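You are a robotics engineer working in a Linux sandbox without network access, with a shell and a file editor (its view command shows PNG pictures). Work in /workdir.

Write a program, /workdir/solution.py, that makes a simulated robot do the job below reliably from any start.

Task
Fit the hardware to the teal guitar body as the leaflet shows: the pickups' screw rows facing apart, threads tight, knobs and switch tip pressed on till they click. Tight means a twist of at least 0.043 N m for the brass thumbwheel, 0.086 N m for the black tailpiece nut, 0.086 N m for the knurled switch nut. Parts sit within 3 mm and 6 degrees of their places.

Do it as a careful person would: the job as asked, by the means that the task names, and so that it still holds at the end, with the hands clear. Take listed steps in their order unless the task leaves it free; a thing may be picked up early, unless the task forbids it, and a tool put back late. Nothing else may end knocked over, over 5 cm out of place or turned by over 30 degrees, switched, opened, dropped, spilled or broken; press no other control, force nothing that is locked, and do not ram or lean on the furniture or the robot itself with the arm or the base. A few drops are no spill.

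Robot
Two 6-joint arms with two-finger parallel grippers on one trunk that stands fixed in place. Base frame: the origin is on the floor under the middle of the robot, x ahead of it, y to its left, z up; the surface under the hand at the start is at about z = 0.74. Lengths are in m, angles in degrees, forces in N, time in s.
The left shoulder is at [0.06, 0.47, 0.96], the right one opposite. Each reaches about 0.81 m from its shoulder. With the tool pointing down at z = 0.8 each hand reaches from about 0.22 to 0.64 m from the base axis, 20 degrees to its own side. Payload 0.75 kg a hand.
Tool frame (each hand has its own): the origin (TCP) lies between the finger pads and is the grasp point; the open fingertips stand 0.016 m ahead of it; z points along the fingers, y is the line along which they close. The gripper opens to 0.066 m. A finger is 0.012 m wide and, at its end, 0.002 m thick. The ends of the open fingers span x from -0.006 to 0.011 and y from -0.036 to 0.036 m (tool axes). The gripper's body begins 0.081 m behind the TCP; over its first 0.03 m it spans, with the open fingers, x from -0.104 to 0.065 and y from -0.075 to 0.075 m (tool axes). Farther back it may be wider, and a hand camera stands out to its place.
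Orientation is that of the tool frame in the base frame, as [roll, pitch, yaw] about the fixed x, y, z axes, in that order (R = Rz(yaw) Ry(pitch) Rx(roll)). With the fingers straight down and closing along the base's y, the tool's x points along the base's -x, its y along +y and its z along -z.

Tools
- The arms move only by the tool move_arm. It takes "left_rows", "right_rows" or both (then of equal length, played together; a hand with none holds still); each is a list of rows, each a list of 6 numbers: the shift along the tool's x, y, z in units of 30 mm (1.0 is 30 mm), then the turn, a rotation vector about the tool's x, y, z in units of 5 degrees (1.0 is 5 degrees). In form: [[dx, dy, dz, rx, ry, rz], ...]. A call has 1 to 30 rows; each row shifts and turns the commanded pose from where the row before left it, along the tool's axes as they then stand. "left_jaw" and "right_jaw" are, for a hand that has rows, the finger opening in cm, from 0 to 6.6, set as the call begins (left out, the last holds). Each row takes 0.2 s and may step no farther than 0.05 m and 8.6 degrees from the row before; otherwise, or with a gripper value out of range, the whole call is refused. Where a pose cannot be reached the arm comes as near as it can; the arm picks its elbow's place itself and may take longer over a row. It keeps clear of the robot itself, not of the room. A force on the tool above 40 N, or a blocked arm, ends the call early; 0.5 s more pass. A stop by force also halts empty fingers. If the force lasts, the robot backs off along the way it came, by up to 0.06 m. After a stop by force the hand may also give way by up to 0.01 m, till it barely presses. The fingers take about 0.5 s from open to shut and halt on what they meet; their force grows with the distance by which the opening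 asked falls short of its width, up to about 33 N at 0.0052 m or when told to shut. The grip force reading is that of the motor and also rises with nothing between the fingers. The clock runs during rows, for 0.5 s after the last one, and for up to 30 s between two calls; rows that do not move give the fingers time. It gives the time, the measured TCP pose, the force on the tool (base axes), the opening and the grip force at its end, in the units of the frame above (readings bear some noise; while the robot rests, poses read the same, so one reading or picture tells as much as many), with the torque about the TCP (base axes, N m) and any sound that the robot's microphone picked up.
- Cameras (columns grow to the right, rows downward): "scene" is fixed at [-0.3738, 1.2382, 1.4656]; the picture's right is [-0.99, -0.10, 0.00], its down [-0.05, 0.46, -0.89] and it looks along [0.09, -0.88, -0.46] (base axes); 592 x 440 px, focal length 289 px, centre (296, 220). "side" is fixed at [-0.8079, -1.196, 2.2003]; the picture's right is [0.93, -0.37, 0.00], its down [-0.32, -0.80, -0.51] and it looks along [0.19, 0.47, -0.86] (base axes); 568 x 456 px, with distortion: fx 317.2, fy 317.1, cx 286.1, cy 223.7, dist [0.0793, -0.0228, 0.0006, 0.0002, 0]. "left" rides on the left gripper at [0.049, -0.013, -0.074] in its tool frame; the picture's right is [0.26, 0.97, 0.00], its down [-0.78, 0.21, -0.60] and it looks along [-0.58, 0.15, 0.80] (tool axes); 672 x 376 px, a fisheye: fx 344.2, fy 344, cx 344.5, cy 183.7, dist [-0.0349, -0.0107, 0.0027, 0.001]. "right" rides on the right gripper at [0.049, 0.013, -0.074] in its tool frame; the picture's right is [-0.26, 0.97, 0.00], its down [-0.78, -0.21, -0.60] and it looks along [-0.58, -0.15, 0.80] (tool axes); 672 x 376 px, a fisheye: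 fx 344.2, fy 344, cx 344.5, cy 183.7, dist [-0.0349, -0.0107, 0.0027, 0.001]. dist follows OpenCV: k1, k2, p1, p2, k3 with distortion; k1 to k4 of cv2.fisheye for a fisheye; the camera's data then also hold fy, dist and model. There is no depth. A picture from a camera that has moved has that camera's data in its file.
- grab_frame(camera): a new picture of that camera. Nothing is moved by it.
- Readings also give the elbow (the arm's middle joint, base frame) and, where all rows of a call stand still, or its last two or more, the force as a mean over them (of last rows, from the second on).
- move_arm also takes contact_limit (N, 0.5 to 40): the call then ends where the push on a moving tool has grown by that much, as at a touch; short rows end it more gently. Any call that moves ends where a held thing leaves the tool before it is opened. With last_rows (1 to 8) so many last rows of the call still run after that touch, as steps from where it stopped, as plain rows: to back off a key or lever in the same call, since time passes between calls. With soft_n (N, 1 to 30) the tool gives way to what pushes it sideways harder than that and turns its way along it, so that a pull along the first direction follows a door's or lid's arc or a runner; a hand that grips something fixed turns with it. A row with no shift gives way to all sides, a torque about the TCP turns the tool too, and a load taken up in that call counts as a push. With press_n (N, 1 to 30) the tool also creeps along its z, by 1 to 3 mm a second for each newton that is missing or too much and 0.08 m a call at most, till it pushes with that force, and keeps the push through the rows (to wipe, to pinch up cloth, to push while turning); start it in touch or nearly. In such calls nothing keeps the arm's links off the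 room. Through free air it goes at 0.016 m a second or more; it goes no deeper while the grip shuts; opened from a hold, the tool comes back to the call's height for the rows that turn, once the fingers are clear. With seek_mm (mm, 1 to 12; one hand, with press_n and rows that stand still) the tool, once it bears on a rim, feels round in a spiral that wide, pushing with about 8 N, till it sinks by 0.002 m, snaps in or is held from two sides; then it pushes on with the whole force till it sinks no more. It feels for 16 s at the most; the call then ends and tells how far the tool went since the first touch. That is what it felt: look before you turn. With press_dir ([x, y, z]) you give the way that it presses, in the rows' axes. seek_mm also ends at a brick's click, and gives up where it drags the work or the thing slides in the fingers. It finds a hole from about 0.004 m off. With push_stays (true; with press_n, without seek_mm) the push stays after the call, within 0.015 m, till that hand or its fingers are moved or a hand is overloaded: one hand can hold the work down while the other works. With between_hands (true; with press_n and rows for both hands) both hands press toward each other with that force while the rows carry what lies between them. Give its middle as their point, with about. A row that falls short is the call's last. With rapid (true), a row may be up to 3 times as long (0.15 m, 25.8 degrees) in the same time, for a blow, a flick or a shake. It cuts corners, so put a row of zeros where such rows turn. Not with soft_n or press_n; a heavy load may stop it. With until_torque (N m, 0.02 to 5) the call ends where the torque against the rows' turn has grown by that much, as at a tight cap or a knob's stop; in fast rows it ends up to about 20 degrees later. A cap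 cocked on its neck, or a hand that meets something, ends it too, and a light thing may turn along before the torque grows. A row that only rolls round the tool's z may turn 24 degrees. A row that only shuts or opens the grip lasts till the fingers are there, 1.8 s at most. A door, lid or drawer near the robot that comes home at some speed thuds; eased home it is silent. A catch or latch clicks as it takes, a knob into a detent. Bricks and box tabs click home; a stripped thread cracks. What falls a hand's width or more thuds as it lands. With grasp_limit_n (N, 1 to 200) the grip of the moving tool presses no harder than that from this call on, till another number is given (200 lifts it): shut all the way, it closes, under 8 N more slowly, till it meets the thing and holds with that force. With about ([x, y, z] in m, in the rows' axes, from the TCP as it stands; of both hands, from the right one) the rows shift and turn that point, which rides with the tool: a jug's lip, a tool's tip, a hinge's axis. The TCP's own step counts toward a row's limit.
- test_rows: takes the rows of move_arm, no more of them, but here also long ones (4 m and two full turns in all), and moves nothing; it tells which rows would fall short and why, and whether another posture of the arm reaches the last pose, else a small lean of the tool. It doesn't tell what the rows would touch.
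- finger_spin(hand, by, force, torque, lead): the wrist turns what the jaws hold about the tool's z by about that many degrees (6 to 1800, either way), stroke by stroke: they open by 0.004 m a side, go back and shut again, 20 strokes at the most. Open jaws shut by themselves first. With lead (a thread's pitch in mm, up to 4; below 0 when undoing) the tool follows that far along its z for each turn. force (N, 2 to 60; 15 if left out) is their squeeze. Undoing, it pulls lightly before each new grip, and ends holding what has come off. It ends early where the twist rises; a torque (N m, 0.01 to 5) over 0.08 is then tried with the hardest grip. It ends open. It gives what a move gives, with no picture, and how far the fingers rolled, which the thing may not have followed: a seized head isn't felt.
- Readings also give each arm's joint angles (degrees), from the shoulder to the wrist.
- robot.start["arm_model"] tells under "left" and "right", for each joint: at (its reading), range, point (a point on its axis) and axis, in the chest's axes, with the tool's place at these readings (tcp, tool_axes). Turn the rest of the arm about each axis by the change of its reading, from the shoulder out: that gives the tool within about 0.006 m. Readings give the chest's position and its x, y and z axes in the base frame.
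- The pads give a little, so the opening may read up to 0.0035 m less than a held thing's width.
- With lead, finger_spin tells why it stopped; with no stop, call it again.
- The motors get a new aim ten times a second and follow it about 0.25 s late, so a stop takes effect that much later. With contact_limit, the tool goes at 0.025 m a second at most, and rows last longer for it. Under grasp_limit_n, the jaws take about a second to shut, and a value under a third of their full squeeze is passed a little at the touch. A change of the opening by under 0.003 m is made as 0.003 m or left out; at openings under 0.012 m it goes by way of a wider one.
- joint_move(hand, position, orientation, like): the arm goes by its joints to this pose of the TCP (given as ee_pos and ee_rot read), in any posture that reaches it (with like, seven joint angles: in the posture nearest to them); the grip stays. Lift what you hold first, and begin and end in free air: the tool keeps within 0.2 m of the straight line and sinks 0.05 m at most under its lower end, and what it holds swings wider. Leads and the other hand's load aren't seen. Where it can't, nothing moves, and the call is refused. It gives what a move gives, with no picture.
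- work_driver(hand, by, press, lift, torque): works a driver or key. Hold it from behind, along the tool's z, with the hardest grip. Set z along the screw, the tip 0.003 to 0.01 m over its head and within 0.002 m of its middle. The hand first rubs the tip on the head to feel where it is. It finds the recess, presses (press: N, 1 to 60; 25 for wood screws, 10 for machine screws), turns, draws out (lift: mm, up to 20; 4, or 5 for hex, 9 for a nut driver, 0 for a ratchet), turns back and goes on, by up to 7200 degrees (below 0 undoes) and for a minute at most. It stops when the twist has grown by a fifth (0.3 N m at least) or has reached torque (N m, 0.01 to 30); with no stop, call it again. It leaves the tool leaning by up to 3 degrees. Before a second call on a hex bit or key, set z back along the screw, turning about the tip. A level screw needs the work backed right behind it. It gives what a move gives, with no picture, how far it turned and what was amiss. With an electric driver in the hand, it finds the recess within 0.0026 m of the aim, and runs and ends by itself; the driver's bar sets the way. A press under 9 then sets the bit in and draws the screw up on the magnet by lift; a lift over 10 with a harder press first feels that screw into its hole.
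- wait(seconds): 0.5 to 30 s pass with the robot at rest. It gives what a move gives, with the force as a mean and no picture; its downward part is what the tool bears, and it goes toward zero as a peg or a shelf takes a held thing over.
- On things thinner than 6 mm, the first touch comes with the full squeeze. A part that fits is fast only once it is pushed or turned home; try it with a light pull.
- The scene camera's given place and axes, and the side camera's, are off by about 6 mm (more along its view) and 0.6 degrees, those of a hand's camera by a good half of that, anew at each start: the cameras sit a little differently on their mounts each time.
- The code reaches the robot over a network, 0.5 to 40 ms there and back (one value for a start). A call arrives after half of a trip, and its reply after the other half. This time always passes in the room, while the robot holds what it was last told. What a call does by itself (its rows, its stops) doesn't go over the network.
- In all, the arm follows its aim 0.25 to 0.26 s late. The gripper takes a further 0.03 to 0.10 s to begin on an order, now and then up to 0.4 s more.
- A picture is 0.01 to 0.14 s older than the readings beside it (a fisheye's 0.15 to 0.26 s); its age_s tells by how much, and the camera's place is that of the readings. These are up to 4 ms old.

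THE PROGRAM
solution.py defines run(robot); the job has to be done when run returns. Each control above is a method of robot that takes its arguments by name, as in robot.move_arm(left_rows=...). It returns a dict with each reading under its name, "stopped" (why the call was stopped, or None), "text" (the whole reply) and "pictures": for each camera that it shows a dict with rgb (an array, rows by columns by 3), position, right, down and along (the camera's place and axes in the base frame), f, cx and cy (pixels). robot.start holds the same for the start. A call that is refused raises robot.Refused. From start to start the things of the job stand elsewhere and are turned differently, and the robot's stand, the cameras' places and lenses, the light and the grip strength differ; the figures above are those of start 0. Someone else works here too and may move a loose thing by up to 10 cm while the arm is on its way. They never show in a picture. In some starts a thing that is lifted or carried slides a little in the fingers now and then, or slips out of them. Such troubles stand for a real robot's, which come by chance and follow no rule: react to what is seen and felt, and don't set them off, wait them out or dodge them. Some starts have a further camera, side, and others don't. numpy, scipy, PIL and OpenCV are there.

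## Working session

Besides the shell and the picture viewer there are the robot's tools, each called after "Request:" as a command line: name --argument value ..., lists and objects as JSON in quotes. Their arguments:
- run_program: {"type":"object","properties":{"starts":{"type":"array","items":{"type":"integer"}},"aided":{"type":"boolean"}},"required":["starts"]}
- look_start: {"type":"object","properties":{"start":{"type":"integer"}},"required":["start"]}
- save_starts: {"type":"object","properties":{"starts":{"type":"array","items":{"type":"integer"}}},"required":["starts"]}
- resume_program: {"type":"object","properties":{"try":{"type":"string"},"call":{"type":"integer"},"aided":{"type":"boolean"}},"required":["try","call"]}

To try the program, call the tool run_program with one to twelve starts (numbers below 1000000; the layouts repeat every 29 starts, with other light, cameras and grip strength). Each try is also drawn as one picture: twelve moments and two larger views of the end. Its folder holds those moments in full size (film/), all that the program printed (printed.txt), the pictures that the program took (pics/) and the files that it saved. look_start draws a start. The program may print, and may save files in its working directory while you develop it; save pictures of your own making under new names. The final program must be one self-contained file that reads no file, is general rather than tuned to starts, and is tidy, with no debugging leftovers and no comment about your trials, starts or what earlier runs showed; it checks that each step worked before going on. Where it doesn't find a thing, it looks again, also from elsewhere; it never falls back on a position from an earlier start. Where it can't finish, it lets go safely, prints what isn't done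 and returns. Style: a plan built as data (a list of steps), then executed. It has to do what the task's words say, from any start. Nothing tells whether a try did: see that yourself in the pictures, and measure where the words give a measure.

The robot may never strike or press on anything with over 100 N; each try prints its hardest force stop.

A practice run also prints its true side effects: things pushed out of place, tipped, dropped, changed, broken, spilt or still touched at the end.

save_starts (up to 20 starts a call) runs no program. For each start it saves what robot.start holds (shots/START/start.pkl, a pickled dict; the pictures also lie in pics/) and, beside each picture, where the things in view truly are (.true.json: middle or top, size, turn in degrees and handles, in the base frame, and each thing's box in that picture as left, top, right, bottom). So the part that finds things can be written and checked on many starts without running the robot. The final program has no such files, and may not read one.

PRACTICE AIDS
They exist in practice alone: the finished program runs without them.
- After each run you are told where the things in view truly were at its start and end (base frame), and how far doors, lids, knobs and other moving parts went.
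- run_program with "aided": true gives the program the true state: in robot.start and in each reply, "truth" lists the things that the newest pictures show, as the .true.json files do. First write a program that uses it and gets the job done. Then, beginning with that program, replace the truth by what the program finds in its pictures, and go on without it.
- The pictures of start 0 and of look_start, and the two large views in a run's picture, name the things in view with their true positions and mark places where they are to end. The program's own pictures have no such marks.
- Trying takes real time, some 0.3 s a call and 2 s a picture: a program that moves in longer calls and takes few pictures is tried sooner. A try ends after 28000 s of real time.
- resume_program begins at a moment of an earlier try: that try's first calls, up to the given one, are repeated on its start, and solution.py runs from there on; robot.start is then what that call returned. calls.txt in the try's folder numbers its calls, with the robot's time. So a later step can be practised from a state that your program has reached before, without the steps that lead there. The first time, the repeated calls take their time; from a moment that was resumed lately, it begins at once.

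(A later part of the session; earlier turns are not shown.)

```bash
cd /workdir && wc -l dev/src/*.py && cat dev/src/a_geom.py dev/src/b_arm.py
```

```text
   92 dev/src/a_geom.py
  261 dev/src/b_arm.py
  226 dev/src/c_vision.py
  126 dev/src/d_body.py
  135 dev/src/e_parts.py
   96 dev/src/f_search.py
  187 dev/src/g_plan.py
  200 dev/src/h_shop.py
  169 dev/src/i_hands.py
  195 dev/src/j_fit.py
   53 dev/src/k_plan.py
 1740 total
"""Fits the hardware to the teal guitar body in the order of the leaflet.

Lengths are in millimetres, angles in degrees, poses are 4x4 matrices.
"""
import contextlib
import functools
import itertools
from dataclasses import dataclass

import cv2
import numpy as np
from scipy import ndimage
from scipy.optimize import least_squares
from scipy.spatial.transform import Rotation

TABLE = 740.0
UP = np.array([0.0, 0.0, 1.0])


class Trouble(Exception):
    """A step did not work out; it may on another try."""


class Hopeless(Exception):
    """The job cannot be finished."""


# ---------------------------------------------------------------- poses

def pose(point=(0, 0, 0), axes=np.eye(3)):
    result = np.eye(4)
    result[:3, :3], result[:3, 3] = axes, point
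    return result


def shift(x=0.0, y=0.0, z=0.0):
    return pose((x, y, z))


def turn(x=0.0, y=0.0, z=0.0):
    return pose(axes=cv2.Rodrigues(np.radians(np.array([x, y, z], float)))[0])


def nudge(six):
    return shift(*six[:3]) @ turn(*six[3:])


def inverse(a):
    return pose(-a[:3, :3].T @ a[:3, 3], a[:3, :3].T)


def offset(a, b):
    """Shift and rotation vector that lead from a to b, in the axes of a."""
    step = inverse(a) @ b
    return np.r_[step[:3, 3], Rotation.from_matrix(step[:3, :3]).as_rotvec(degrees=True)]


def apply(a, points):
    return np.asarray(points, float) @ a[:3, :3].T + a[:3, 3]


def unit(v):
    return v / (np.linalg.norm(v, axis=-1, keepdims=True) + 1e-12)


def bearing(v):
    return np.degrees(np.arctan2(v[1], v[0]))


def wrap(angle, period=360.0):
    return (angle + period / 2) % period - period / 2


def apart(a, b):
    """Horizontal distance between two poses."""
    return np.hypot(*(a[:2, 3] - b[:2, 3]))


def tilt(a):
    return np.degrees(np.arccos(np.clip(a[2, 2], -1, 1)))


def raised(a, height):
    return shift(z=height) @ a


def tool_pose(point, heading, lean=0.0, toward=None):
    """Fingers down, camera looking along heading, the tips swung by lean toward a bearing."""
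    toward = heading if toward is None else toward
    return shift(*point) @ turn(z=toward) @ turn(y=-lean) @ turn(z=heading - toward) @ turn(y=180)


# ---------------------------------------------------------------- arms

JOINT_RANGE = np.array([[-100, 100], [-95, 68], [15, 172], [-100, 100], [18, 120], [-165, 165]])
UPPER_ARM, FOREARM, HAND = np.array([59.55, 0.0, 300.0]), 300.0, 199.8
GIVE = np.array([0.32, 0.53, 0.32, 0.6, 0.82, 0.74])    # degrees per N m
REACH = 596.0
FINGERTIP = 16.0
OPEN = 66.0
CRUISE = 836.0


class Arm:
    """One arm: its kinematics, its calibration and its soft, sticky joints."""

    def __init__(self, robot, name):
        self.robot, self.name = robot, name
        self.side = -1 if name == "left" else 1
        self.shoulder = np.array([60.0, -470.0 * self.side, 960.0])
        self.zero = np.zeros(6)
        self.base = np.zeros(3)
        self.tint = np.ones(3)
        along = unit(np.array([-0.578, -0.154 * self.side, 0.801]))
        right = unit(np.array([-0.2588 * self.side, 0.9659, 0.0]))
        down = unit(np.cross(along, right))
        self.mount = pose((49, 13 * self.side, -74), np.c_[np.cross(down, along), down, along])
        self.clicks = 0
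        self.read(robot.start)
        self.sense = np.zeros(6)
        self.aim = self.felt_aim()

    def links(self, q):
        upper = shift(*self.shoulder) @ turn(z=self.side * q[0]) @ turn(y=q[1])
        fore = upper @ shift(*UPPER_ARM) @ turn(y=q[2])
        wrist = fore @ shift(z=FOREARM) @ turn(z=self.side * q[3])
        return upper, fore, wrist, wrist @ turn(y=q[4]) @ turn(z=self.side * q[5]) @ shift(z=HAND)

    def forward(self, q):
        return self.links(q)[3]

    def backward(self, tool):
        """Joint angles for a pose or an array of poses, and the distance from shoulder to wrist that it needs."""
        wrist = tool[..., :3, 3] - HAND * tool[..., :3, 2] - self.shoulder
        span, upper = np.linalg.norm(wrist, axis=-1), np.linalg.norm(UPPER_ARM)
        bend = np.arccos(np.clip((span ** 2 - upper ** 2 - FOREARM ** 2) / (2 * upper * FOREARM), -1, 0.9995))
        swing = np.arctan2(wrist[..., 1], wrist[..., 0])
        rise = np.arccos(wrist[..., 2] / span) - np.arctan2(FOREARM * np.sin(bend), upper + FOREARM * np.cos(bend))
        kink = np.arctan2(UPPER_ARM[0], UPPER_ARM[2])
        across = np.stack([-np.sin(swing), np.cos(swing), 0 * swing], -1)
        ahead = np.stack([np.cos(swing) * np.sin(rise + bend), np.sin(swing) * np.sin(rise + bend), np.cos(rise + bend)], -1)
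        rest = np.stack([np.cross(across, ahead), across, ahead], -2) @ tool[..., :3, :3]
        angles = [self.side * swing, rise - kink, bend + kink, self.side * np.arctan2(rest[..., 1, 2], rest[..., 0, 2]),
                  np.arccos(np.clip(rest[..., 2, 2], -1, 1)), self.side * np.arctan2(rest[..., 2, 1], -rest[..., 2, 0])]
        return np.degrees(np.stack(angles, -1)), span

    def solve(self, tool):
        """Motor angles that truly put the tool at a pose."""
        q, span = self.backward(shift(*-self.base) @ tool)
        return q - self.zero, span

    def effort(self, tools, headroom=25):
        """How awkward each of an array of poses is; infinite where the arm cannot work."""
        q, span = self.solve(tools)
        span = np.maximum(span, self.solve(raised(tools, headroom))[1])
        lean = np.degrees(np.arccos(np.clip(-tools[..., 2, 2], -1, 1)))
        cost = (lean / 20) ** 2 + (np.maximum(span - 565, 0) / 20) ** 2 + 0.6 * (q[..., 5] / 160) ** 2
        able = (span < REACH) & (lean < 52) & (q > JOINT_RANGE[:, 0]).all(-1) & (q < JOINT_RANGE[:, 1]).all(-1)
        return np.where(able, cost, np.inf)

    def correct(self, joints, reading):
        return shift(*self.base) @ self.forward(joints + self.zero) @ inverse(self.forward(joints)) @ reading

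    def read(self, reply):
        self.reply = reply
        axes = Rotation.from_euler("xyz", reply[self.name + "_ee_rot"], degrees=True).as_matrix()
        self.reading = pose(np.array(reply[self.name + "_ee_pos"]) * 1000, axes)
        self.joints = np.delete(np.array(reply[self.name + "_joint angles"], float), 2)
        finer = self.backward(self.reading)[0]
        if abs(finer - self.joints).max() < 0.25:
            self.joints = (finer + self.joints) / 2
        self.gap = reply[self.name + "_finger_gap"] * 1000
        self.clicks += any(sound in reply.get("text", "") for sound in ("snap", "click"))
        return reply

    @property
    def tool(self):
        return self.correct(self.joints, self.reading)

    @property
    def push(self):
        return self.reply[self.name + "_contact_force"][2]

    def slopes(self, q):
        """Shift and turn of the tool, in the base's axes, for a degree of each joint."""
        upper, fore, wrist, tool = self.links(q)
        axes = np.array([self.side * UP, upper[:3, 1], fore[:3, 1], self.side * wrist[:3, 2], wrist[:3, 1], self.side * tool[:3, 2]])
        pivots = np.array([link[:3, 3] for link in (upper, upper, fore, wrist, wrist, wrist)])
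        return np.c_[np.radians(np.cross(axes, tool[:3, 3] - pivots)), axes].T

    def weight(self, q):
        """The torque that the arm's weight puts on each joint."""
        upper, fore, wrist, tool = self.links(q)
        masses = [(0.8, apply(upper, UPPER_ARM * 0.65)), (0.75, apply(fore, [0, 0, 165])), (1.1, apply(tool, [0, 0, -110]))]
        load = np.zeros(6)
        for joint, link, axis in ((1, upper, upper[:3, 1]), (2, fore, fore[:3, 1]), (3, wrist, self.side * wrist[:3, 2]),
                                  (4, wrist, wrist[:3, 1])):
            lever = sum(mass * (centre - link[:3, 3]) for mass, centre in masses[min(joint - 1, 2):])
            load[joint] = 0.00981 * (axis[1] * lever[0] - axis[0] * lever[1])
        return load

    def slack(self, q):
        """How far each joint sags under the arm's weight, and how far it sticks."""
        load = self.weight(q)
        return load * [0, 0.16, 0.085, 0.4, 0.2, 0], [0.19, 0.36, 0.47, 0.17, 0.22, 0.2] + abs(load) * [0, 0.088, 0, 0, 0, 0]

    def torques(self):
        """What each motor gives beyond holding the arm up."""
        force = np.array(self.reply.get(self.name + "_mean force", self.reply[self.name + "_contact_force"]))
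        moment = self.reply[self.name + "_moment"] - np.cross(HAND / 1000 * self.reading[:3, 2], force)
        torques = -np.r_[np.degrees(force) / 1000, moment] @ self.slopes(self.joints)
        return torques + self.weight(self.joints) * [0, 0.076, 0.041, 0, 0, 0]

    def felt_aim(self):
        return self.joints - self.slack(self.joints)[0] + self.torques() * GIVE

    def play(self, rows, **options):
        try:
            return self.read(self.robot.move_arm(**{self.name + "_rows": rows}, **options))["stopped"]
        except self.robot.Refused as refusal:
            return f"refused: {refusal}"

    def rows(self, first, last):
        """The rows that lead from one set of joint aims to another."""
        step, swing = offset(self.forward(first), self.forward(last)), abs(last - first)
        if swing[5] < 23 and not swing[:5].any() or max(np.linalg.norm(step[:3]) / 48, np.linalg.norm(step[3:]) / 8.5, swing.max() / 12) < 1:
            return [(step / [30, 30, 30, 5, 5, 5]).round(7).tolist()]
        return self.rows(first, (first + last) / 2) + self.rows((first + last) / 2, last)

    def send(self, aims, jaw=None, free=True, **options):
        """Plays a list of joint aims; returns the reason if the robot stopped early."""
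        rows, start = [], self.joints
        for aim in aims:
            rows += self.rows(self.aim, aim)
            self.sense = np.where(abs(aim - self.aim) > 0.01, np.sign(aim - self.aim), self.sense)
            self.aim = aim
        if jaw is not None:
            options[self.name + "_jaw"] = float(np.clip(jaw, 0, OPEN)) / 10
        for first in range(0, len(rows), 30):
            stopped = self.play(rows[first:first + 30], **options)
            if stopped:
                self.anchor()
                return stopped
        sag, stick = self.slack(self.joints)
        lead, moved = self.aim + sag - self.joints, self.joints - start
        if free:
            slid = (moved * self.sense > 0.25) & (lead * self.sense > 0)
            lead = np.clip(np.where(slid, (lead + self.sense * stick) / 2, lead), -stick, stick)
        self.aim = self.joints - sag + lead + [0.12, 0.15, 0.5, 0.3, 0.35, 0.1] * (self.torques() * GIVE - lead)
        return None

    def anchor(self):
        """Rests a moment and finds the motors' aims anew from their torques."""
        self.play([[0] * 6] * 3)
        self.aim = self.felt_aim()

    def bear(self, force, rows=6):
        """Pushes straight down with a force, without letting the hand tip; 0 lets up again."""
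        sag, stick = self.slack(self.joints)
        torques = -force * np.degrees(self.slopes(self.joints)[2]) / 1000
        goal = self.joints - sag + torques * GIVE + np.clip(torques, -1, 1) * stick
        return self.send(list(np.linspace(self.aim, goal, rows + 1)[1:]), free=False)

    def follow(self, path, jaw=None, rest=0, **options):
        """Leads the joints along a list of motor angles, making up for sag and stiction."""
        last, aims = self.joints, [self.aim]
        for q in path:
            sag, stick = self.slack(q)
            held = np.clip(aims[-1], q - sag - stick, q - sag + stick)
            aim = np.where(abs(q - last) > 0.03, q - sag + np.sign(q - last) * stick, held)
            aim[2] = max(aim[2], 13.0)
            aims.append(aim)
            last = q
        return self.send(aims[1:] + aims[-1:] * rest, jaw, **options)

    def shifted(self, way):
        return self.backward(shift(*way) @ self.forward(self.aim))[0]

    def steer(self, way, rows=2, **options):
        """A fine move. The command is only shifted, never turned, since the robot takes turns in coarse steps."""
        slopes, (sag, stick) = self.slopes(self.joints), self.slack(self.joints)
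        lead, shares = self.aim + sag - self.joints, np.linalg.pinv(slopes, 1e-4)[:, :3]

        def misfit(command):
            beyond = np.outer([1, -1], lead + shares @ command) - stick
            outcome = slopes @ ([0.06, -0.06] @ np.logaddexp(0, beyond / 0.06))
            return np.r_[(outcome - np.r_[way, 0, 0, 0]) * [1, 1, 0.45, 0.4, 0.4, 0.4], 0.02 * (command - way)]

        outward = np.r_[unit((self.reading[:3, 3] - self.shoulder)[:2]), 0]
        starts = [way + across * outward + down * UP for across in (-2, 2) for down in (0, 8 * np.sign(way[2]))]
        command = min((least_squares(misfit, start, max_nfev=12) for start in starts), key=lambda result: result.cost).x
        return self.send([self.shifted(command * (row + 1) / rows) for row in range(rows)], **options)

    def line(self, start, goal, step):
        """Motor angles along a straight line of the tool's point."""
        first, last = self.solve(start)[0], self.solve(goal)[0]
        way = goal[:3, 3] - start[:3, 3]
        count = int(max(np.linalg.norm(way) / step, abs(last - first)[3:].sum() / 7.5)) + 1
        return [self.solve(pose(start[:3, 3] + way * share, self.forward(first + (last - first) * share + self.zero)[:3, :3]))[0]
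                for share in np.linspace(0, 1, count + 1)[1:]]

    def move(self, *goals, step=20.0, **options):
        poses = [self.tool, *goals]
        return self.follow([q for a, b in zip(poses, poses[1:]) for q in self.line(a, b, step)], **options)

    def miss(self, goal):
        return goal[:3, 3] - self.tool[:3, 3]

    def settle(self, goal, across=0.4, height=1.5, tries=4):
        """Steers until the tool's point is at a pose within the given margins, unless something is in the way below."""
        lost = 0.0
        for _ in range(tries):
            way = self.miss(goal)
            if np.hypot(*way[:2]) < across and abs(way[2]) < height or lost > 11:
                break
            if self.steer(way, rows=max(2, int(np.linalg.norm(way) / 3))):
                break
            log('      steer', -self.miss(goal).round(2))  # dev
            lost = lost - self.miss(goal)[2] if self.miss(goal)[2] < 0.6 * min(way[2], -2) else 0.0

    def within_reach(self, tool):
        """The same point, with the tool leaning more if the wrist could not get there."""
        toward = bearing(tool[:3, 3] - self.shoulder)
        swing = turn(z=toward) @ turn(y=-1) @ turn(z=-toward)
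        for _ in range(50):
            if self.solve(tool)[1] < REACH:
                break
            tool = pose(tool[:3, 3], (swing @ tool)[:3, :3])
        return tool

    def travel(self, goal, hang=FINGERTIP, **options):
        """Up, across and down to a pose; hang is how far the fingers or their load reach below the tool's point."""
        here, level = self.tool, CRUISE + hang
        via = [self.within_reach(raised(a, level - a[2, 3])) for a in (here, goal) if a[2, 3] < level - 3]
        path = [q for a, b in zip([here] + via, via + [goal]) for q in self.line(a, b, 14 if apart(a, b) < 5 else 32)]
        stopped = self.follow(path, **options)
        if stopped:
            raise Trouble(f"the {self.name} arm was stopped on its way: {stopped}")

    def park(self):
        spot = tool_pose((300, -430 * self.side, 930), 0)
        if apart(self.tool, spot) > 15:
            self.travel(spot)

    def set_jaw(self, gap, rows=2, **options):
        self.send([self.aim] * rows, gap, **options)

    def roll(self, angle, wait, pace=22, **options):
        """Turns the last joint alone by pace a row, after some rows at rest that give the fingers time."""
        angles = np.linspace(self.aim[5], angle, int(abs(angle - self.aim[5]) / pace) + 2)[1:]
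        return self.send([self.aim] * wait + [np.r_[self.aim[:5], each] for each in angles], **options)
```

```bash
cd /workdir && cat dev/src/c_vision.py dev/src/d_body.py
```

```text
# ---------------------------------------------------------------- pictures

def finger_edges(gap):
    """The three straight edges of each fingertip that stand against the background."""
    lines = []
    for side in (-1, 1):
        mirror = np.array([1, side, 1])
        for start, way, first, last in (((8.3, 0.05, 16.0), (-1, -0.01, -0.04), 1.5, 8.5),
                                        ((-1.35, -0.05, 15.6), (-0.37, 0.10, -1), 2, 30),
                                        ((8.3, 1.94, 16.0), (0.21, 0.43, -1), 1.5, 22)):
            points = (start + np.outer(np.linspace(first, last, 14), way) + [0, gap / 2, 0]) * mirror
            sense = side * (1 if way[0] > 0 else -1)
            lines.append(np.c_[points, np.tile(way * mirror * sense, (14, 1))])
    return np.vstack(lines)


def finger_screens(gap):
    """Convex solids that hide what the fingers hide from their camera."""
    tip = [(8.3, 0, 16), (8.3, 2, 16), (-1.4, 0, 16), (-23, 6, -47), (-33, 73, -46), (9, 6, -26), (17, 25, -31)]
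    root = [(13, 6, -24), (5, 30, -22), (15, 6, -34), (27, 29, -46), (-7, 12, -60), (22, 26, -68), (-26, 6, -48),
            (-18, 34, -50), (-20, 10, -76), (-24, 50, -84)]
    return [(np.array(solid) + [0, gap / 2, 0]) * [1, side, 1] for solid in (tip, root) for side in (-1, 1)]


def outline_of(corners, eye, spacing):
    """Points and directions along the silhouette of a convex solid seen from eye."""
    ahead = unit(corners.mean(0) - eye)
    across = unit(np.cross(ahead, np.eye(3)[abs(ahead).argmin()]))
    rays = corners - eye
    flat = rays @ np.c_[across, np.cross(ahead, across)] / np.maximum(rays @ ahead, 1e-3)[:, None]
    order = cv2.convexHull((flat * 1000).astype(np.float32), returnPoints=False)[:, 0]
    order = np.r_[order, order[0]]
    lengths = np.r_[0, np.cumsum(np.linalg.norm(np.diff(flat[order], axis=0), axis=1) + 1e-9)]
    count = int(np.clip(lengths[-1] / spacing, 12, 400))
    along = (np.arange(count) + 0.5) / count * lengths[-1]
    piece = np.searchsorted(lengths, along) - 1
    first, way = corners[order[piece]], np.diff(corners[order], axis=0)[piece]
    share = (along - lengths[piece]) / np.diff(lengths)[piece]
    return np.c_[first + way * share[:, None], unit(way)]


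class Picture:
    """A frame of a hand camera, with the pose of the hand that took it."""

    def __init__(self, arm, frame):
        self.arm, self.joints, self.reading, self.gap = arm, arm.joints, arm.reading, arm.gap
        self.focal = np.array([frame["f"], frame["fy"]])
        self.centre = np.array([frame["cx"], frame["cy"]])
        self.distortion = np.r_[frame["dist"][::-1], 1.0]
        self.rgb = cv2.GaussianBlur(np.asarray(frame["rgb"], np.float32), (0, 0), 0.6)
        self.layers = {}
        self.place()

    def place(self):
        """Takes over the arm's present calibration."""
        self.tool = self.arm.correct(self.joints, self.reading)
        self.camera = self.tool @ self.arm.mount
        rows, columns = np.indices(self.rgb.shape[:2])
        self.hidden = (np.hypot(columns - self.centre[0], rows - self.centre[1]) > 345).astype(np.uint8)
        for solid in finger_screens(self.gap):
            self.cover(self.hidden, apply(self.tool, solid), 2)

    def project(self, points):
        local = (points - self.camera[:3, 3]) @ self.camera[:3, :3]
        radius = np.hypot(local[..., 0], local[..., 1]) + 1e-9
        angle = np.minimum(np.arctan2(radius, local[..., 2]), 1.5)
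        scale = angle * np.polyval(self.distortion, angle ** 2) / radius
        return self.centre + self.focal * local[..., :2] * scale[..., None]

    def cover(self, mask, corners, margin):
        """Paints the silhouette of a convex solid into a mask."""
        polygon = self.project(outline_of(corners, self.camera[:3, 3], 0.012)[:, :3])
        polygon = [np.round(polygon * 8).astype(np.int32)]
        cv2.fillPoly(mask, polygon, 1, shift=3)
        if margin:
            cv2.polylines(mask, polygon, True, 1, 2 * margin, shift=3)

    def screened(self, solids, margin=2):
        """The mask of hidden pixels, with some convex solids added."""
        mask = self.hidden.copy()
        for corners in solids:
            if (unit(corners - self.camera[:3, 3]) @ self.camera[:3, 2]).max() > 0.5:
                self.cover(mask, corners, margin)
        return mask

    def layer(self, name):
        if name not in self.layers:
            self.layers = dict(list(self.layers.items())[-2:])
            self.layers[name] = LOOKS[name](self.rgb * self.arm.tint).astype(np.float32)
            if name == "gold":
                glare = ramp(self.rgb[..., :2].min(2), 225, 245) * ramp(self.rgb[..., 2] / (self.rgb[..., 1] + 1), 0.92, 0.82)
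                self.layers[name] = np.maximum(self.layers[name], glare)
        return self.layers[name]


def sample(image, pixels, outside=0.0):
    pixels = np.asarray(pixels, np.float32)
    return cv2.remap(image, pixels[..., 0], pixels[..., 1], cv2.INTER_LINEAR, borderValue=outside)


def ramp(value, low, high):
    return np.clip((value - low) / (high - low), 0, 1)


def neutral(rgb):
    return ramp((rgb.min(2) + 4) / (rgb.max(2) + 4), 0.6, 0.8)


def golden(rgb):
    red, green, blue = rgb.transpose(2, 0, 1) + 4
    sheen = ramp(abs(green / red - 1), 0.14, 0.08) * ramp(blue / green, 0.85, 0.78) * ramp(green, 100, 140)
    return np.maximum(ramp(blue / green, 0.68, 0.52) * ramp(red, 49, 89), sheen)


# How much each pixel looks like a material; colours are scaled so that the table reads as WOOD.
WOOD = np.array([190.0, 149.0, 105.0])
LOOKS = {
    "finger": lambda rgb: -np.log(rgb.max(2) + 20) / 1.2,
    "bare": lambda rgb: (rgb @ [1, -0.5, -0.5]) / 70,
    "pale": lambda rgb: neutral(rgb) * ramp(rgb.max(2), 50, 95),
    "chrome": lambda rgb: LOOKS["pale"](rgb),
    "black": lambda rgb: np.maximum(ramp(rgb.max(2), 80, 45), neutral(rgb) * ramp(rgb.max(2), 160, 110)),
    "gold": golden,
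    "bright": lambda rgb: np.log(rgb.min(2) + 20) / 0.7,
    "mixed": lambda rgb: np.max([LOOKS[name](rgb) for name in ("pale", "black", "gold")], axis=0),
}
PLAIN = {"any": 0.7, "chrome": 0.7}     # the share of the edges that show on mirroring parts


def find_edges(picture, look, edges, span, hidden):
    """Looks across model edges (world points and directions) for the step from the material to its surroundings.

    Returns which were in view, how clear each step is, its distance in pixels and the pixels per millimetre of each point.
    """
    points = edges[:, :3]
    pixels = picture.project(points)
    slope = (picture.project(points[:, None] + 0.05 * np.eye(3)) - pixels[:, None]) / 0.05
    way = unit(np.einsum("ni,nij->nj", edges[:, 3:6], slope))
    normal = np.c_[way[:, 1], -way[:, 0]]
    steps = np.arange(-span - 3, span + 3.01, 0.5)
    grid = pixels[:, None] + steps[:, None] * normal[:, None]
    covered = sample(hidden, grid, 1) > 0
    if look == "any":
        fall = np.linalg.norm(ndimage.gaussian_filter1d(np.log(sample(picture.rgb, grid) + 20), 2.0, axis=1, order=1), axis=2) * 9
    else:
        fall = -ndimage.gaussian_filter1d(sample(picture.layer(look), grid), 2.0, axis=1, order=1) * 6.5
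    fall[ndimage.maximum_filter1d(covered, 7, axis=1)] = 0
    score = np.minimum(fall, 0.7 + 0.1 * fall) * np.exp(-0.5 * (steps / (span + 1)) ** 2)
    best, each = score[:, 6:-6].argmax(1) + 6, np.arange(len(points))
    clarity = fall[each, best]
    change = ndimage.gaussian_filter1d(sample(picture.rgb, grid), 1.2, axis=1, order=1)
    change = np.einsum("nkc,nc->nk", change, change[each, best])
    for _ in range(3):
        best = best + np.argmax([change[each, best + k] for k in (-1, 0, 1)], axis=0) - 1
    before, peak, after = (change[each, best + k] for k in (-1, 0, 1))
    distance = steps[best] + np.clip(0.25 * (before - after) / np.minimum(before - 2 * peak + after, -1e-9), -0.5, 0.5)
    visible = ~covered[:, len(steps) // 2 - 3:len(steps) // 2 + 4].any(1)
    return visible, clarity, distance, np.einsum("nij,nj->ni", slope, normal)


@dataclass
class Fit:
    pose: np.ndarray
    seen: int
    matched: int
    weight: np.ndarray

    @property
    def quality(self):
        return min(self.matched / max(self.seen, 12), 1)

    @property
    def evidence(self):
        return self.matched - self.seen / 2


def fit(views, guess, doubt, spans=(8, 5, 3, 2, 2), axes=None):
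    """Moves a model until its edges lie on those in the pictures; the edges may all stand out a little, as under glare.

    views lists (picture, mask of hidden pixels, function that gives the edges); doubt is the prior spread along and about axes.
    """
    anchor = guess if axes is None else pose(guess[:3, 3], axes[:3, :3])
    prior, moved, result = np.diag(1 / np.square([*doubt, 0.3])), np.zeros(7), Fit(guess, 0, 0, np.zeros((6, 6)))
    for span in spans:
        frame, rows, gaps, seen = anchor @ nudge(moved[:6]), [np.zeros((0, 7))], [np.zeros(0)], 0
        for picture, hidden, edges_of in views:
            for look, edges in edges_of(result.pose, picture):
                if len(edges):
                    visible, clarity, distance, pull = find_edges(picture, look, edges, span, hidden)
                    good = visible & (clarity > 0.2)
                    pull, lever = pull[good] @ frame[:3, :3], apply(inverse(frame), edges[good, :3])
                    rows.append(np.c_[pull, np.radians(np.cross(lever, pull)), np.ones(len(pull))])
                    gaps.append(distance[good])
                    seen += visible.sum() * PLAIN.get(look, 1)
        rows, gaps, step = np.vstack(rows), np.concatenate(gaps), np.zeros(7)
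        for scale in np.geomspace(span / 1.5, max(span / 8, 0.4), 6):
            trust = 1 / (1 + ((rows @ step - gaps) / scale) ** 2) / max(scale, 0.7) ** 2
            weight = rows.T @ (rows * trust[:, None])
            step = np.linalg.solve(weight + prior + np.diag([0] * 6 + [50 * (span > 3)]), rows.T @ (trust * gaps) - prior @ moved)
        moved[:6] = offset(anchor, frame @ nudge(step[:6]))
        matched = int((abs(rows @ step - gaps) < 1.0).sum())
        result = Fit(anchor @ nudge(moved[:6]) @ inverse(anchor) @ guess, int(seen), matched, weight[:6, :6])
    return result


def carried(where, edges):
    """Points, and the directions that go with them, in the frame in which a pose is given."""
    return np.hstack([apply(where, edges[:, :3]), *(edges[:, k:k + 3] @ where[:3, :3].T for k in range(3, edges.shape[1], 3))])


def measure_mount(arm, pictures):
    """Finds how the camera sits on the hand from where the fingers appear."""
    for picture in pictures:
        picture.place()
    found = []
    for picture in pictures:
        clear = np.zeros_like(picture.hidden)
        edges = finger_edges(picture.gap)
        found.append(fit([(picture, clear, lambda where, _: [("finger", carried(where, edges))])], picture.tool,
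                         (3, 3, 3, 0.3, 0.3, 0.3), (26, 22, 14, 8, 5, 3, 2)))
    good = [offset(picture.tool, f.pose) for picture, f in zip(pictures, found) if f.quality > 0.6]
    if good:
        arm.mount = inverse(nudge(np.median(good, axis=0))) @ arm.mount
    return len(good)


# ---------------------------------------------------------------- the guitar body
# Its frame lies in the top face, x toward the neck, y toward the switch.

TOP = TABLE + 47
BODY_OUTLINE = np.array([
    (-204, 0), (-203, -30), (-198, -62), (-188, -98), (-172, -127), (-150, -147), (-120, -160), (-88, -163), (-55, -157),
    (-25, -143), (0, -130), (25, -118), (52, -113), (80, -118), (110, -126), (135, -127), (160, -122), (178, -110),
    (186, -95), (184, -84), (173, -73), (159, -63), (154, -52), (158, -41), (170, -35), (190, -34), (202, -29), (205, 0),
    (204, 29), (188, 35), (175, 44), (171, 54), (178, 67), (193, 78), (205, 87), (209, 100), (202, 117), (185, 128),
    (160, 131), (135, 128), (110, 121), (82, 111), (55, 106), (28, 111), (0, 125), (-28, 140), (-58, 153), (-88, 158),
    (-118, 154), (-145, 143), (-168, 123), (-185, 97), (-196, 65), (-202, 35)], float)


def rounded(length, width, radius, pieces=6):
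    """Corners of a rectangle with rounded corners, counter-clockwise."""
    corners = []
    for quarter, signs in enumerate(((1, 1), (-1, 1), (-1, -1), (1, -1))):
        angles = np.radians(np.linspace(0, 90, pieces + 1) + 90 * quarter)
        corners.append((np.array([length, width]) / 2 - radius) * signs + radius * np.c_[np.cos(angles), np.sin(angles)])
    return np.vstack(corners)


def disc(diameter):
    angles = np.radians(np.arange(0, 360, 10))
    return diameter / 2 * np.c_[np.cos(angles), np.sin(angles)]


def prism(polygon, low, high):
    return np.vstack([np.c_[polygon, np.full(len(polygon), z)] for z in (low, high)])


def lathe(*profile):
    return np.vstack([np.c_[disc(diameter), np.full(36, z)] for diameter, z in profile])


def rim(polygon, z=0.0, spacing=2.5, hole=False):
    """Edge points, directions and normals around a flat polygon whose material lies inside, or outside for a hole."""
    loop = np.vstack([polygon, polygon[:1]])[::1 if hole else -1]
    lengths = np.r_[0, np.cumsum(np.linalg.norm(np.diff(loop, axis=0), axis=1) + 1e-9)]
    along = np.linspace(0, lengths[-1], max(10, int(lengths[-1] / spacing)), endpoint=False)
    behind, ahead = (np.c_[np.interp(along + d, lengths, loop[:, 0], period=lengths[-1]),
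                           np.interp(along + d, lengths, loop[:, 1], period=lengths[-1]), np.full(len(along), z)] for d in (-0.2, 0.2))
    return np.c_[(behind + ahead) / 2, unit(ahead - behind), np.tile(UP, (len(along), 1))]


ARM_REST = rounded(260, 90, 1) + [-90, 140]
CAVITIES = (shift(-5, 0), shift(88, 0))
POSTS = (shift(-58, 37), shift(-58, -37))
STUDS = (shift(-108, 41), shift(-108, -41))
JACK_HOLE = shift(-168.1, -30)
SLOT = shift(-83.1, -106.05) @ turn(z=8)
SWITCH = shift(150, 94)
STANDOFFS = (shift(54.5, -77.8), shift(130.1, -93.9), shift(112, -62.7))
POCKET = rim(rounded(100, 55.9, 5.6) + [175.05, 0], spacing=4)
NARROW_OPENINGS = [carried(JACK_HOLE, rim(disc(17.5))), carried(SLOT, rim(rounded(139.8, 25.5, 12.75), spacing=4))]
LANDMARKS = NARROW_OPENINGS + [
    *(carried(at, rim(rounded(39.3, 71.3, 2.8), spacing=4)) for at in CAVITIES),
    *(carried(at, rim(disc(12.2), 1.0)) for at in POSTS),
    *(carried(at, rim(disc(14.1), 1.1)) for at in STUDS),
    POCKET[POCKET[:, 0] < 190],
]


def plan_view(picture, image, frame, half, pitch, outside=0.0):
    """The picture laid flat on the xy plane of a frame."""
    x, y = np.meshgrid(*(np.arange(-h, h + 0.1, pitch) for h in half))
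    points = apply(frame, np.stack([x, y, 0 * x], -1))
    return sample(image, picture.project(points), outside), np.linalg.norm(points - picture.camera[:3, 3], axis=-1)


def match_body(picture, guess, slide, turns, heights=(0,)):
    """Rough pose of the body: slides a drawing of its top face over the teal in the picture."""
    pitch, half = 3.0, np.array([225, 180])
    drawing = np.zeros((2 * half[::-1] / pitch + 1).astype(int), np.float32)
    for polygon, value in [(BODY_OUTLINE, 1)] + [(mark[:, :2], 0) for mark in LANDMARKS]:
        cv2.fillPoly(drawing, [np.round((polygon + half) / pitch * 8).astype(np.int32)], value, shift=3)
    drawing = cv2.GaussianBlur(drawing, (0, 0), 0.8) - cv2.GaussianBlur(drawing, (0, 0), 5)
    teal = -np.clip(picture.layer("bare") * 3 + 0.5, -1, 1) * (1 - picture.hidden)
    best = (-np.inf, guess)
    for angle, height in itertools.product(turns, heights):
        frame = guess @ turn(z=angle) @ shift(z=height)
        flat, distance = plan_view(picture, teal, frame, half + slide, pitch)
        flat *= np.minimum(200 / distance, 1.5) ** 2
        _, score, _, cell = cv2.minMaxLoc(cv2.matchTemplate(flat, drawing, cv2.TM_CCORR))
        if score > best[0]:
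            best = (score, frame @ shift(*(np.array(cell) * pitch - slide)))
    return best[1]


def body_edges(where, picture):
    edges = carried(where, np.vstack(LANDMARKS))
    return [("bare", edges[np.linalg.norm(edges[:, :3] - picture.camera[:3, 3], axis=1) < 320])]


def calibrate(sightings, body):
    """Joint offsets of the arms and the body's pose, from where each picture shows the body."""
    arms = list(dict.fromkeys(picture.arm for picture, _, _ in sightings))
    doubt = np.tile([0.8, 0.3, 0.3, 2.5, 2.5, 2.5, 1.5, 1.5, 1.5], len(arms))

    def misfit(x):
        for arm, values in zip(arms, x[3:].reshape(-1, 9)):
            arm.zero, arm.base = values[:6].copy(), values[6:].copy()
        where = shift(x[0], x[1], TOP) @ turn(z=x[2])
        errors = [root @ offset(picture.arm.correct(picture.joints, picture.reading) @ picture.arm.mount @ seen, where)
                  for picture, seen, root in sightings]
        return np.r_[np.concatenate(errors), x[3:] / doubt]

    start = np.r_[body[:2, 3], bearing(body[:2, 0]), np.concatenate([np.r_[arm.zero, arm.base] for arm in arms])]
    x = least_squares(misfit, start, loss="soft_l1", f_scale=2.0, max_nfev=15).x
    errors = misfit(x)[:6 * len(sightings)].reshape(-1, 6)
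    return shift(x[0], x[1], TOP) @ turn(z=x[2]), np.sqrt((errors ** 2).mean(1))


def sight_body(picture, guess):
    """The body's pose in the camera's frame, with the weights that go with it; None if it is not clear."""
    found = fit([(picture, picture.hidden, body_edges)], guess, (12, 12, 12, 4, 4, 4), (14, 10, 6, 4, 3, 2))
    if found.matched < 50 or found.quality < 0.6:
        return None
    relative = inverse(picture.camera) @ found.pose
    hand = inverse(found.pose) @ picture.tool
    jitter = np.eye(6)
    jitter[:3, 3:] = np.radians(np.cross(hand[:3, 3], np.eye(3))).T
    spread = np.linalg.inv(found.weight + 1e-3 * np.eye(6)) + jitter @ np.diag([0.15] * 3 + [0.06] * 3) ** 2 @ jitter.T
    return picture, relative, np.linalg.inv(np.linalg.cholesky(spread))
```

```bash
cd /workdir && cat dev/src/e_parts.py
```

```text
# ---------------------------------------------------------------- the parts
# A part's frame lies in the middle of its underside; the fingers close along its x.

def softened(polygon, reach):
    share = np.linspace(0, 1, 5)[:, None]
    return np.vstack([b + reach * (unit(a - b) * (1 - share) ** 2 + unit(c - b) * share ** 2)
                      for a, b, c in zip(np.roll(polygon, 1, 0), polygon, np.roll(polygon, -1, 0))])


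def bores(diameter, z, centres=((0, 0),)):
    return np.vstack([rim(disc(diameter) + centre, z, 1.2, hole=True) for centre in centres])


def underside(edges):
    return edges * [1, 1, 1, -1, -1, -1, 1, 1, -1]


def ears(diameter, distance, z):
    arc = rim(disc(diameter), z, 1.2)
    return np.vstack([carried(turn(z=angle) @ shift(y=distance), arc[arc[:, 1] > -3]) for angle in (0, 180)])


@dataclass(eq=False)
class Kind:
    name: str
    colour: str         # the look of the part as a whole
    features: list      # (look, edges) or (look, corners of a convex solid)
    solids: list        # convex solids that make up the part
    width: float        # between the pads
    grip: float         # height of the fingertips over the underside
    period: float = 0   # turn after which it is the same again; 0 if it is round
    holds: tuple = (0,)     # where along y it may be held
    face: np.ndarray = None     # corners of what shows its colour from above, if not its first feature
    hollow: np.ndarray = None   # outline of a wide opening through it
    righted: tuple = None   # for a fallen part: its kind when it has been turned up once, and that kind's frame in this one

    def __post_init__(self):
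        self.face = self.features[0][1][:, :3] if self.face is None else self.face

    def edges(self, where, picture):
        eye = picture.camera[:3, 3]
        shapes = [(look, carried(where, shape)) for look, shape in self.features]
        return [(look, outline_of(shape, eye, 0.008) if shape.shape[1] == 3 else shape[(unit(eye - shape[:, :3]) * shape[:, 6:]).sum(1) > 0.25])
                for look, shape in shapes]

    @property
    def corners(self):
        return np.vstack(self.solids)

    @property
    def height(self):
        return self.corners[:, 2].max()

    @property
    def radius(self):
        return np.hypot(*self.corners[:, :2].T).max()


RAILS = 8.0     # the height of the strips of wood that the thin parts lie on
SCREWS = [(9.5, 10.4 * k) for k in np.arange(6) - 2.5]
SHAFTS = [(0, 38.0 * k) for k in np.arange(4) - 1.5]
GUARD_OUTLINE = softened(np.array([(-29.5, -63.9), (10.5, -54.4), (22.6, 6.3), (26.4, 56.8), (3.9, 57.4), (-29.5, 44.3)]), 6) + [3, 0]
GUARD_HOLES = [(-2.5, -39.1), (13.6, 36.5)]
SADDLES = np.vstack([rim(rounded(9.5, 8.6, 0.3, 1) + [0, 10.24 * k], 10.5, 2.6, hole=True) for k in np.arange(6) - 2.5])
KNOB_SHAPE = lathe((19, 0), (19, 14), (17, 16.3), (12, 18.2), (3, 19))
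TIP_SHAPE = lathe((9.9, 0), (11.4, 5), (11.4, 13.7), (6.6, 17.9))

PICKUP = Kind("pickup", "pale", [("pale", rim(rounded(36.6, 68.6, 3.2), 23.4, 2)), ("bright", bores(5.9, 23.5, SCREWS))],
              [prism(rounded(38, 70, 4), 0, 24)], 38, 15, 360, (0, -10, 10))
RING = Kind("pickup ring", "pale", [("bright", rim(rounded(49.4, 81.3, 4.2), 8, 2)), ("bright", rim(rounded(38.8, 70.8, 2), 8, 2, hole=True))],
            [prism(rounded(49.4, 81.3, 4.2), 0, 8)], 49.4, 2.5, 180, (0, -10, 10), hollow=rounded(38.8, 70.8, 2))
BRIDGE = Kind("bridge", "mixed", [("pale", ears(13.4, 37, 10.5)), ("bright", bores(5.1, 10.5, [(0, -37), (0, 37)])),
                                  ("bright", SADDLES[abs(SADDLES[:, 0]) > 2.5])],
              [prism(rounded(13.6, 87.6, 6.8), 0, 10.5), prism(rounded(6, 62, 1), 10, 14)], 12.6, 3, 180, (0, -10, 10))
TAILPIECE = Kind("tailpiece", "pale", [("pale", ears(18.4, 41, 7.5)), ("bright", bores(6.7, 7.5, [(0, -41), (0, 41)]))],
                 [prism(rounded(19, 101, 9.5), 0, 7.5), prism(rounded(17, 61, 1), 7, 14)], 16, 3, 180, (0, -10, 10))
PANEL = Kind("control panel", "pale", [("bright", rim(rounded(34, 158, 17, 12), 18, 3))]
             + [("gold", lathe((5.8, 22), (5.8, 31), (4.8, 31.5)) + [*at, 0]) for at in SHAFTS],
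             [prism(rounded(34, 158, 17), 15, 18), prism(rounded(22, 136, 11), 0, 15)]
             + [lathe((10, 18), (6, 31.5)) + [*at, 0] for at in SHAFTS], 34, 13, 180, (0, -19, 19, -38, 38))
JACK = Kind("output jack", "pale", [("pale", rim(disc(30), 16.3, 1.5)), ("pale", rim(disc(14.2), 25.5, 1.2)), ("bright", bores(6.1, 25.5))],
            [lathe((30, 14), (30, 16.3)), lathe((15, 0), (15, 25.5))], 30, 11)
WHEEL = Kind("thumbwheel", "gold", [("gold", lathe((20.4, 3.3), (20.4, 8))), ("any", rim(disc(20.6), 8, 1.5)), ("gold", bores(4.8, 8))],
             [lathe((21, 0), (21, 8))], 20.6, 2.5)
CAP_NUT = Kind("tailpiece nut", "black", [("black", lathe((17.8, 0), (17.8, 11.5), (13.5, 13.5)))], [lathe((18, 0), (18, 13.5))], 17.8, 5)
KNOB = Kind("knob", "pale", [("chrome", lathe((18.4, 14.5), (17, 16.3), (12, 18.2), (3, 19))), ("any", KNOB_SHAPE)], [KNOB_SHAPE], 19, 5,
            face=lathe((16.6, 14.5), (13, 17.6)))
GUARD = Kind("pickguard", "black", [("black", prism(GUARD_OUTLINE, 0, 3)), ("bright", bores(5.2, 3, GUARD_HOLES))],
             [prism(GUARD_OUTLINE, 0, 3)], 53, -1, 360, (14,))
PLATE = Kind("switch plate", "pale", [("bright", rim(disc(33.7), 2, 1.5)), ("bright", bores(12.9, 2))], [lathe((34, 0), (34, 2))], 33.7, 0, hollow=disc(12.9))
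SWITCH_NUT = Kind("switch nut", "pale", [("any", lathe((18.6, 0), (18.6, 7))), ("any", bores(12.2, 7))], [lathe((19, 0), (19, 7))], 18.6, 2,
                  face=lathe((18.2, 7)), hollow=disc(12.2))
TIP = Kind("switch tip", "gold", [("gold", TIP_SHAPE)], [TIP_SHAPE], 11.6, 7)
RAIL = Kind("rail", "bare", [], [prism(rounded(10, 90, 1), 0, RAILS)], 10, 0, 180, face=prism(rounded(10, 90, 1), 0, RAILS))
LEAFLET = Kind("leaflet", "pale", [("pale", rim(rounded(14, 422, 1) + [7, 0]))],
               [prism(rounded(200 - x, 428, 1, 1) + [96 + x / 2, 0], 0, 16 + 1.85 * x) for x in range(0, 150, 10)], 14, 0, 360)


def attitudes(kind, middle, tilts, features, width=None, across=0):
    """The kinds of a part as it stands and as it lies at some tilts; lying, it is held at the height middle of its axis."""
    kinds, last = [kind], np.eye(4)
    for angle in tilts:
        frame = turn(x=angle) @ turn(z=across) @ shift(z=-middle)
        frame = raised(frame, -apply(frame, kind.corners)[:, 2].min())
        shapes = [(look, carried(frame, shape)) for look, shape in features]
        kinds.append(Kind(kind.name, kind.colour, shapes, [apply(frame, solid) for solid in kind.solids], width or kind.width,
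                          max(apply(frame, middle * UP)[2] - 4.7, 0.5), 0 if angle == 180 else 360, righted=(kinds[-1], frame @ inverse(last))))
        last = frame
    return kinds


ATTITUDES = {kinds[0]: kinds for kinds in (
    attitudes(TIP, 9, (90,), [("gold", TIP_SHAPE), ("any", rim(disc(6.6), 17.9, 1.2)), ("any", underside(rim(disc(9.9), 0, 1.8)))]),
)}


@dataclass(eq=False)
class Thing:
    kind: Kind
    pose: np.ndarray
    aboard: bool = False    # on the guitar body
    started: bool = False   # on its thread or shaft
    turned: float = 0.0     # how far it has been turned on its thread
    spins: bool = False     # it turns without getting tight
    clicked: bool = False
    fitted: bool = False
    held: np.ndarray = None     # its pose in the frame of the tool that holds it
    taken: np.ndarray = None    # the same when the fingers shut
    source: np.ndarray = None   # where it was last picked up, in the body's frame

    @property
    def solids(self):
        return [apply(self.pose, solid) for solid in self.kind.solids]
```

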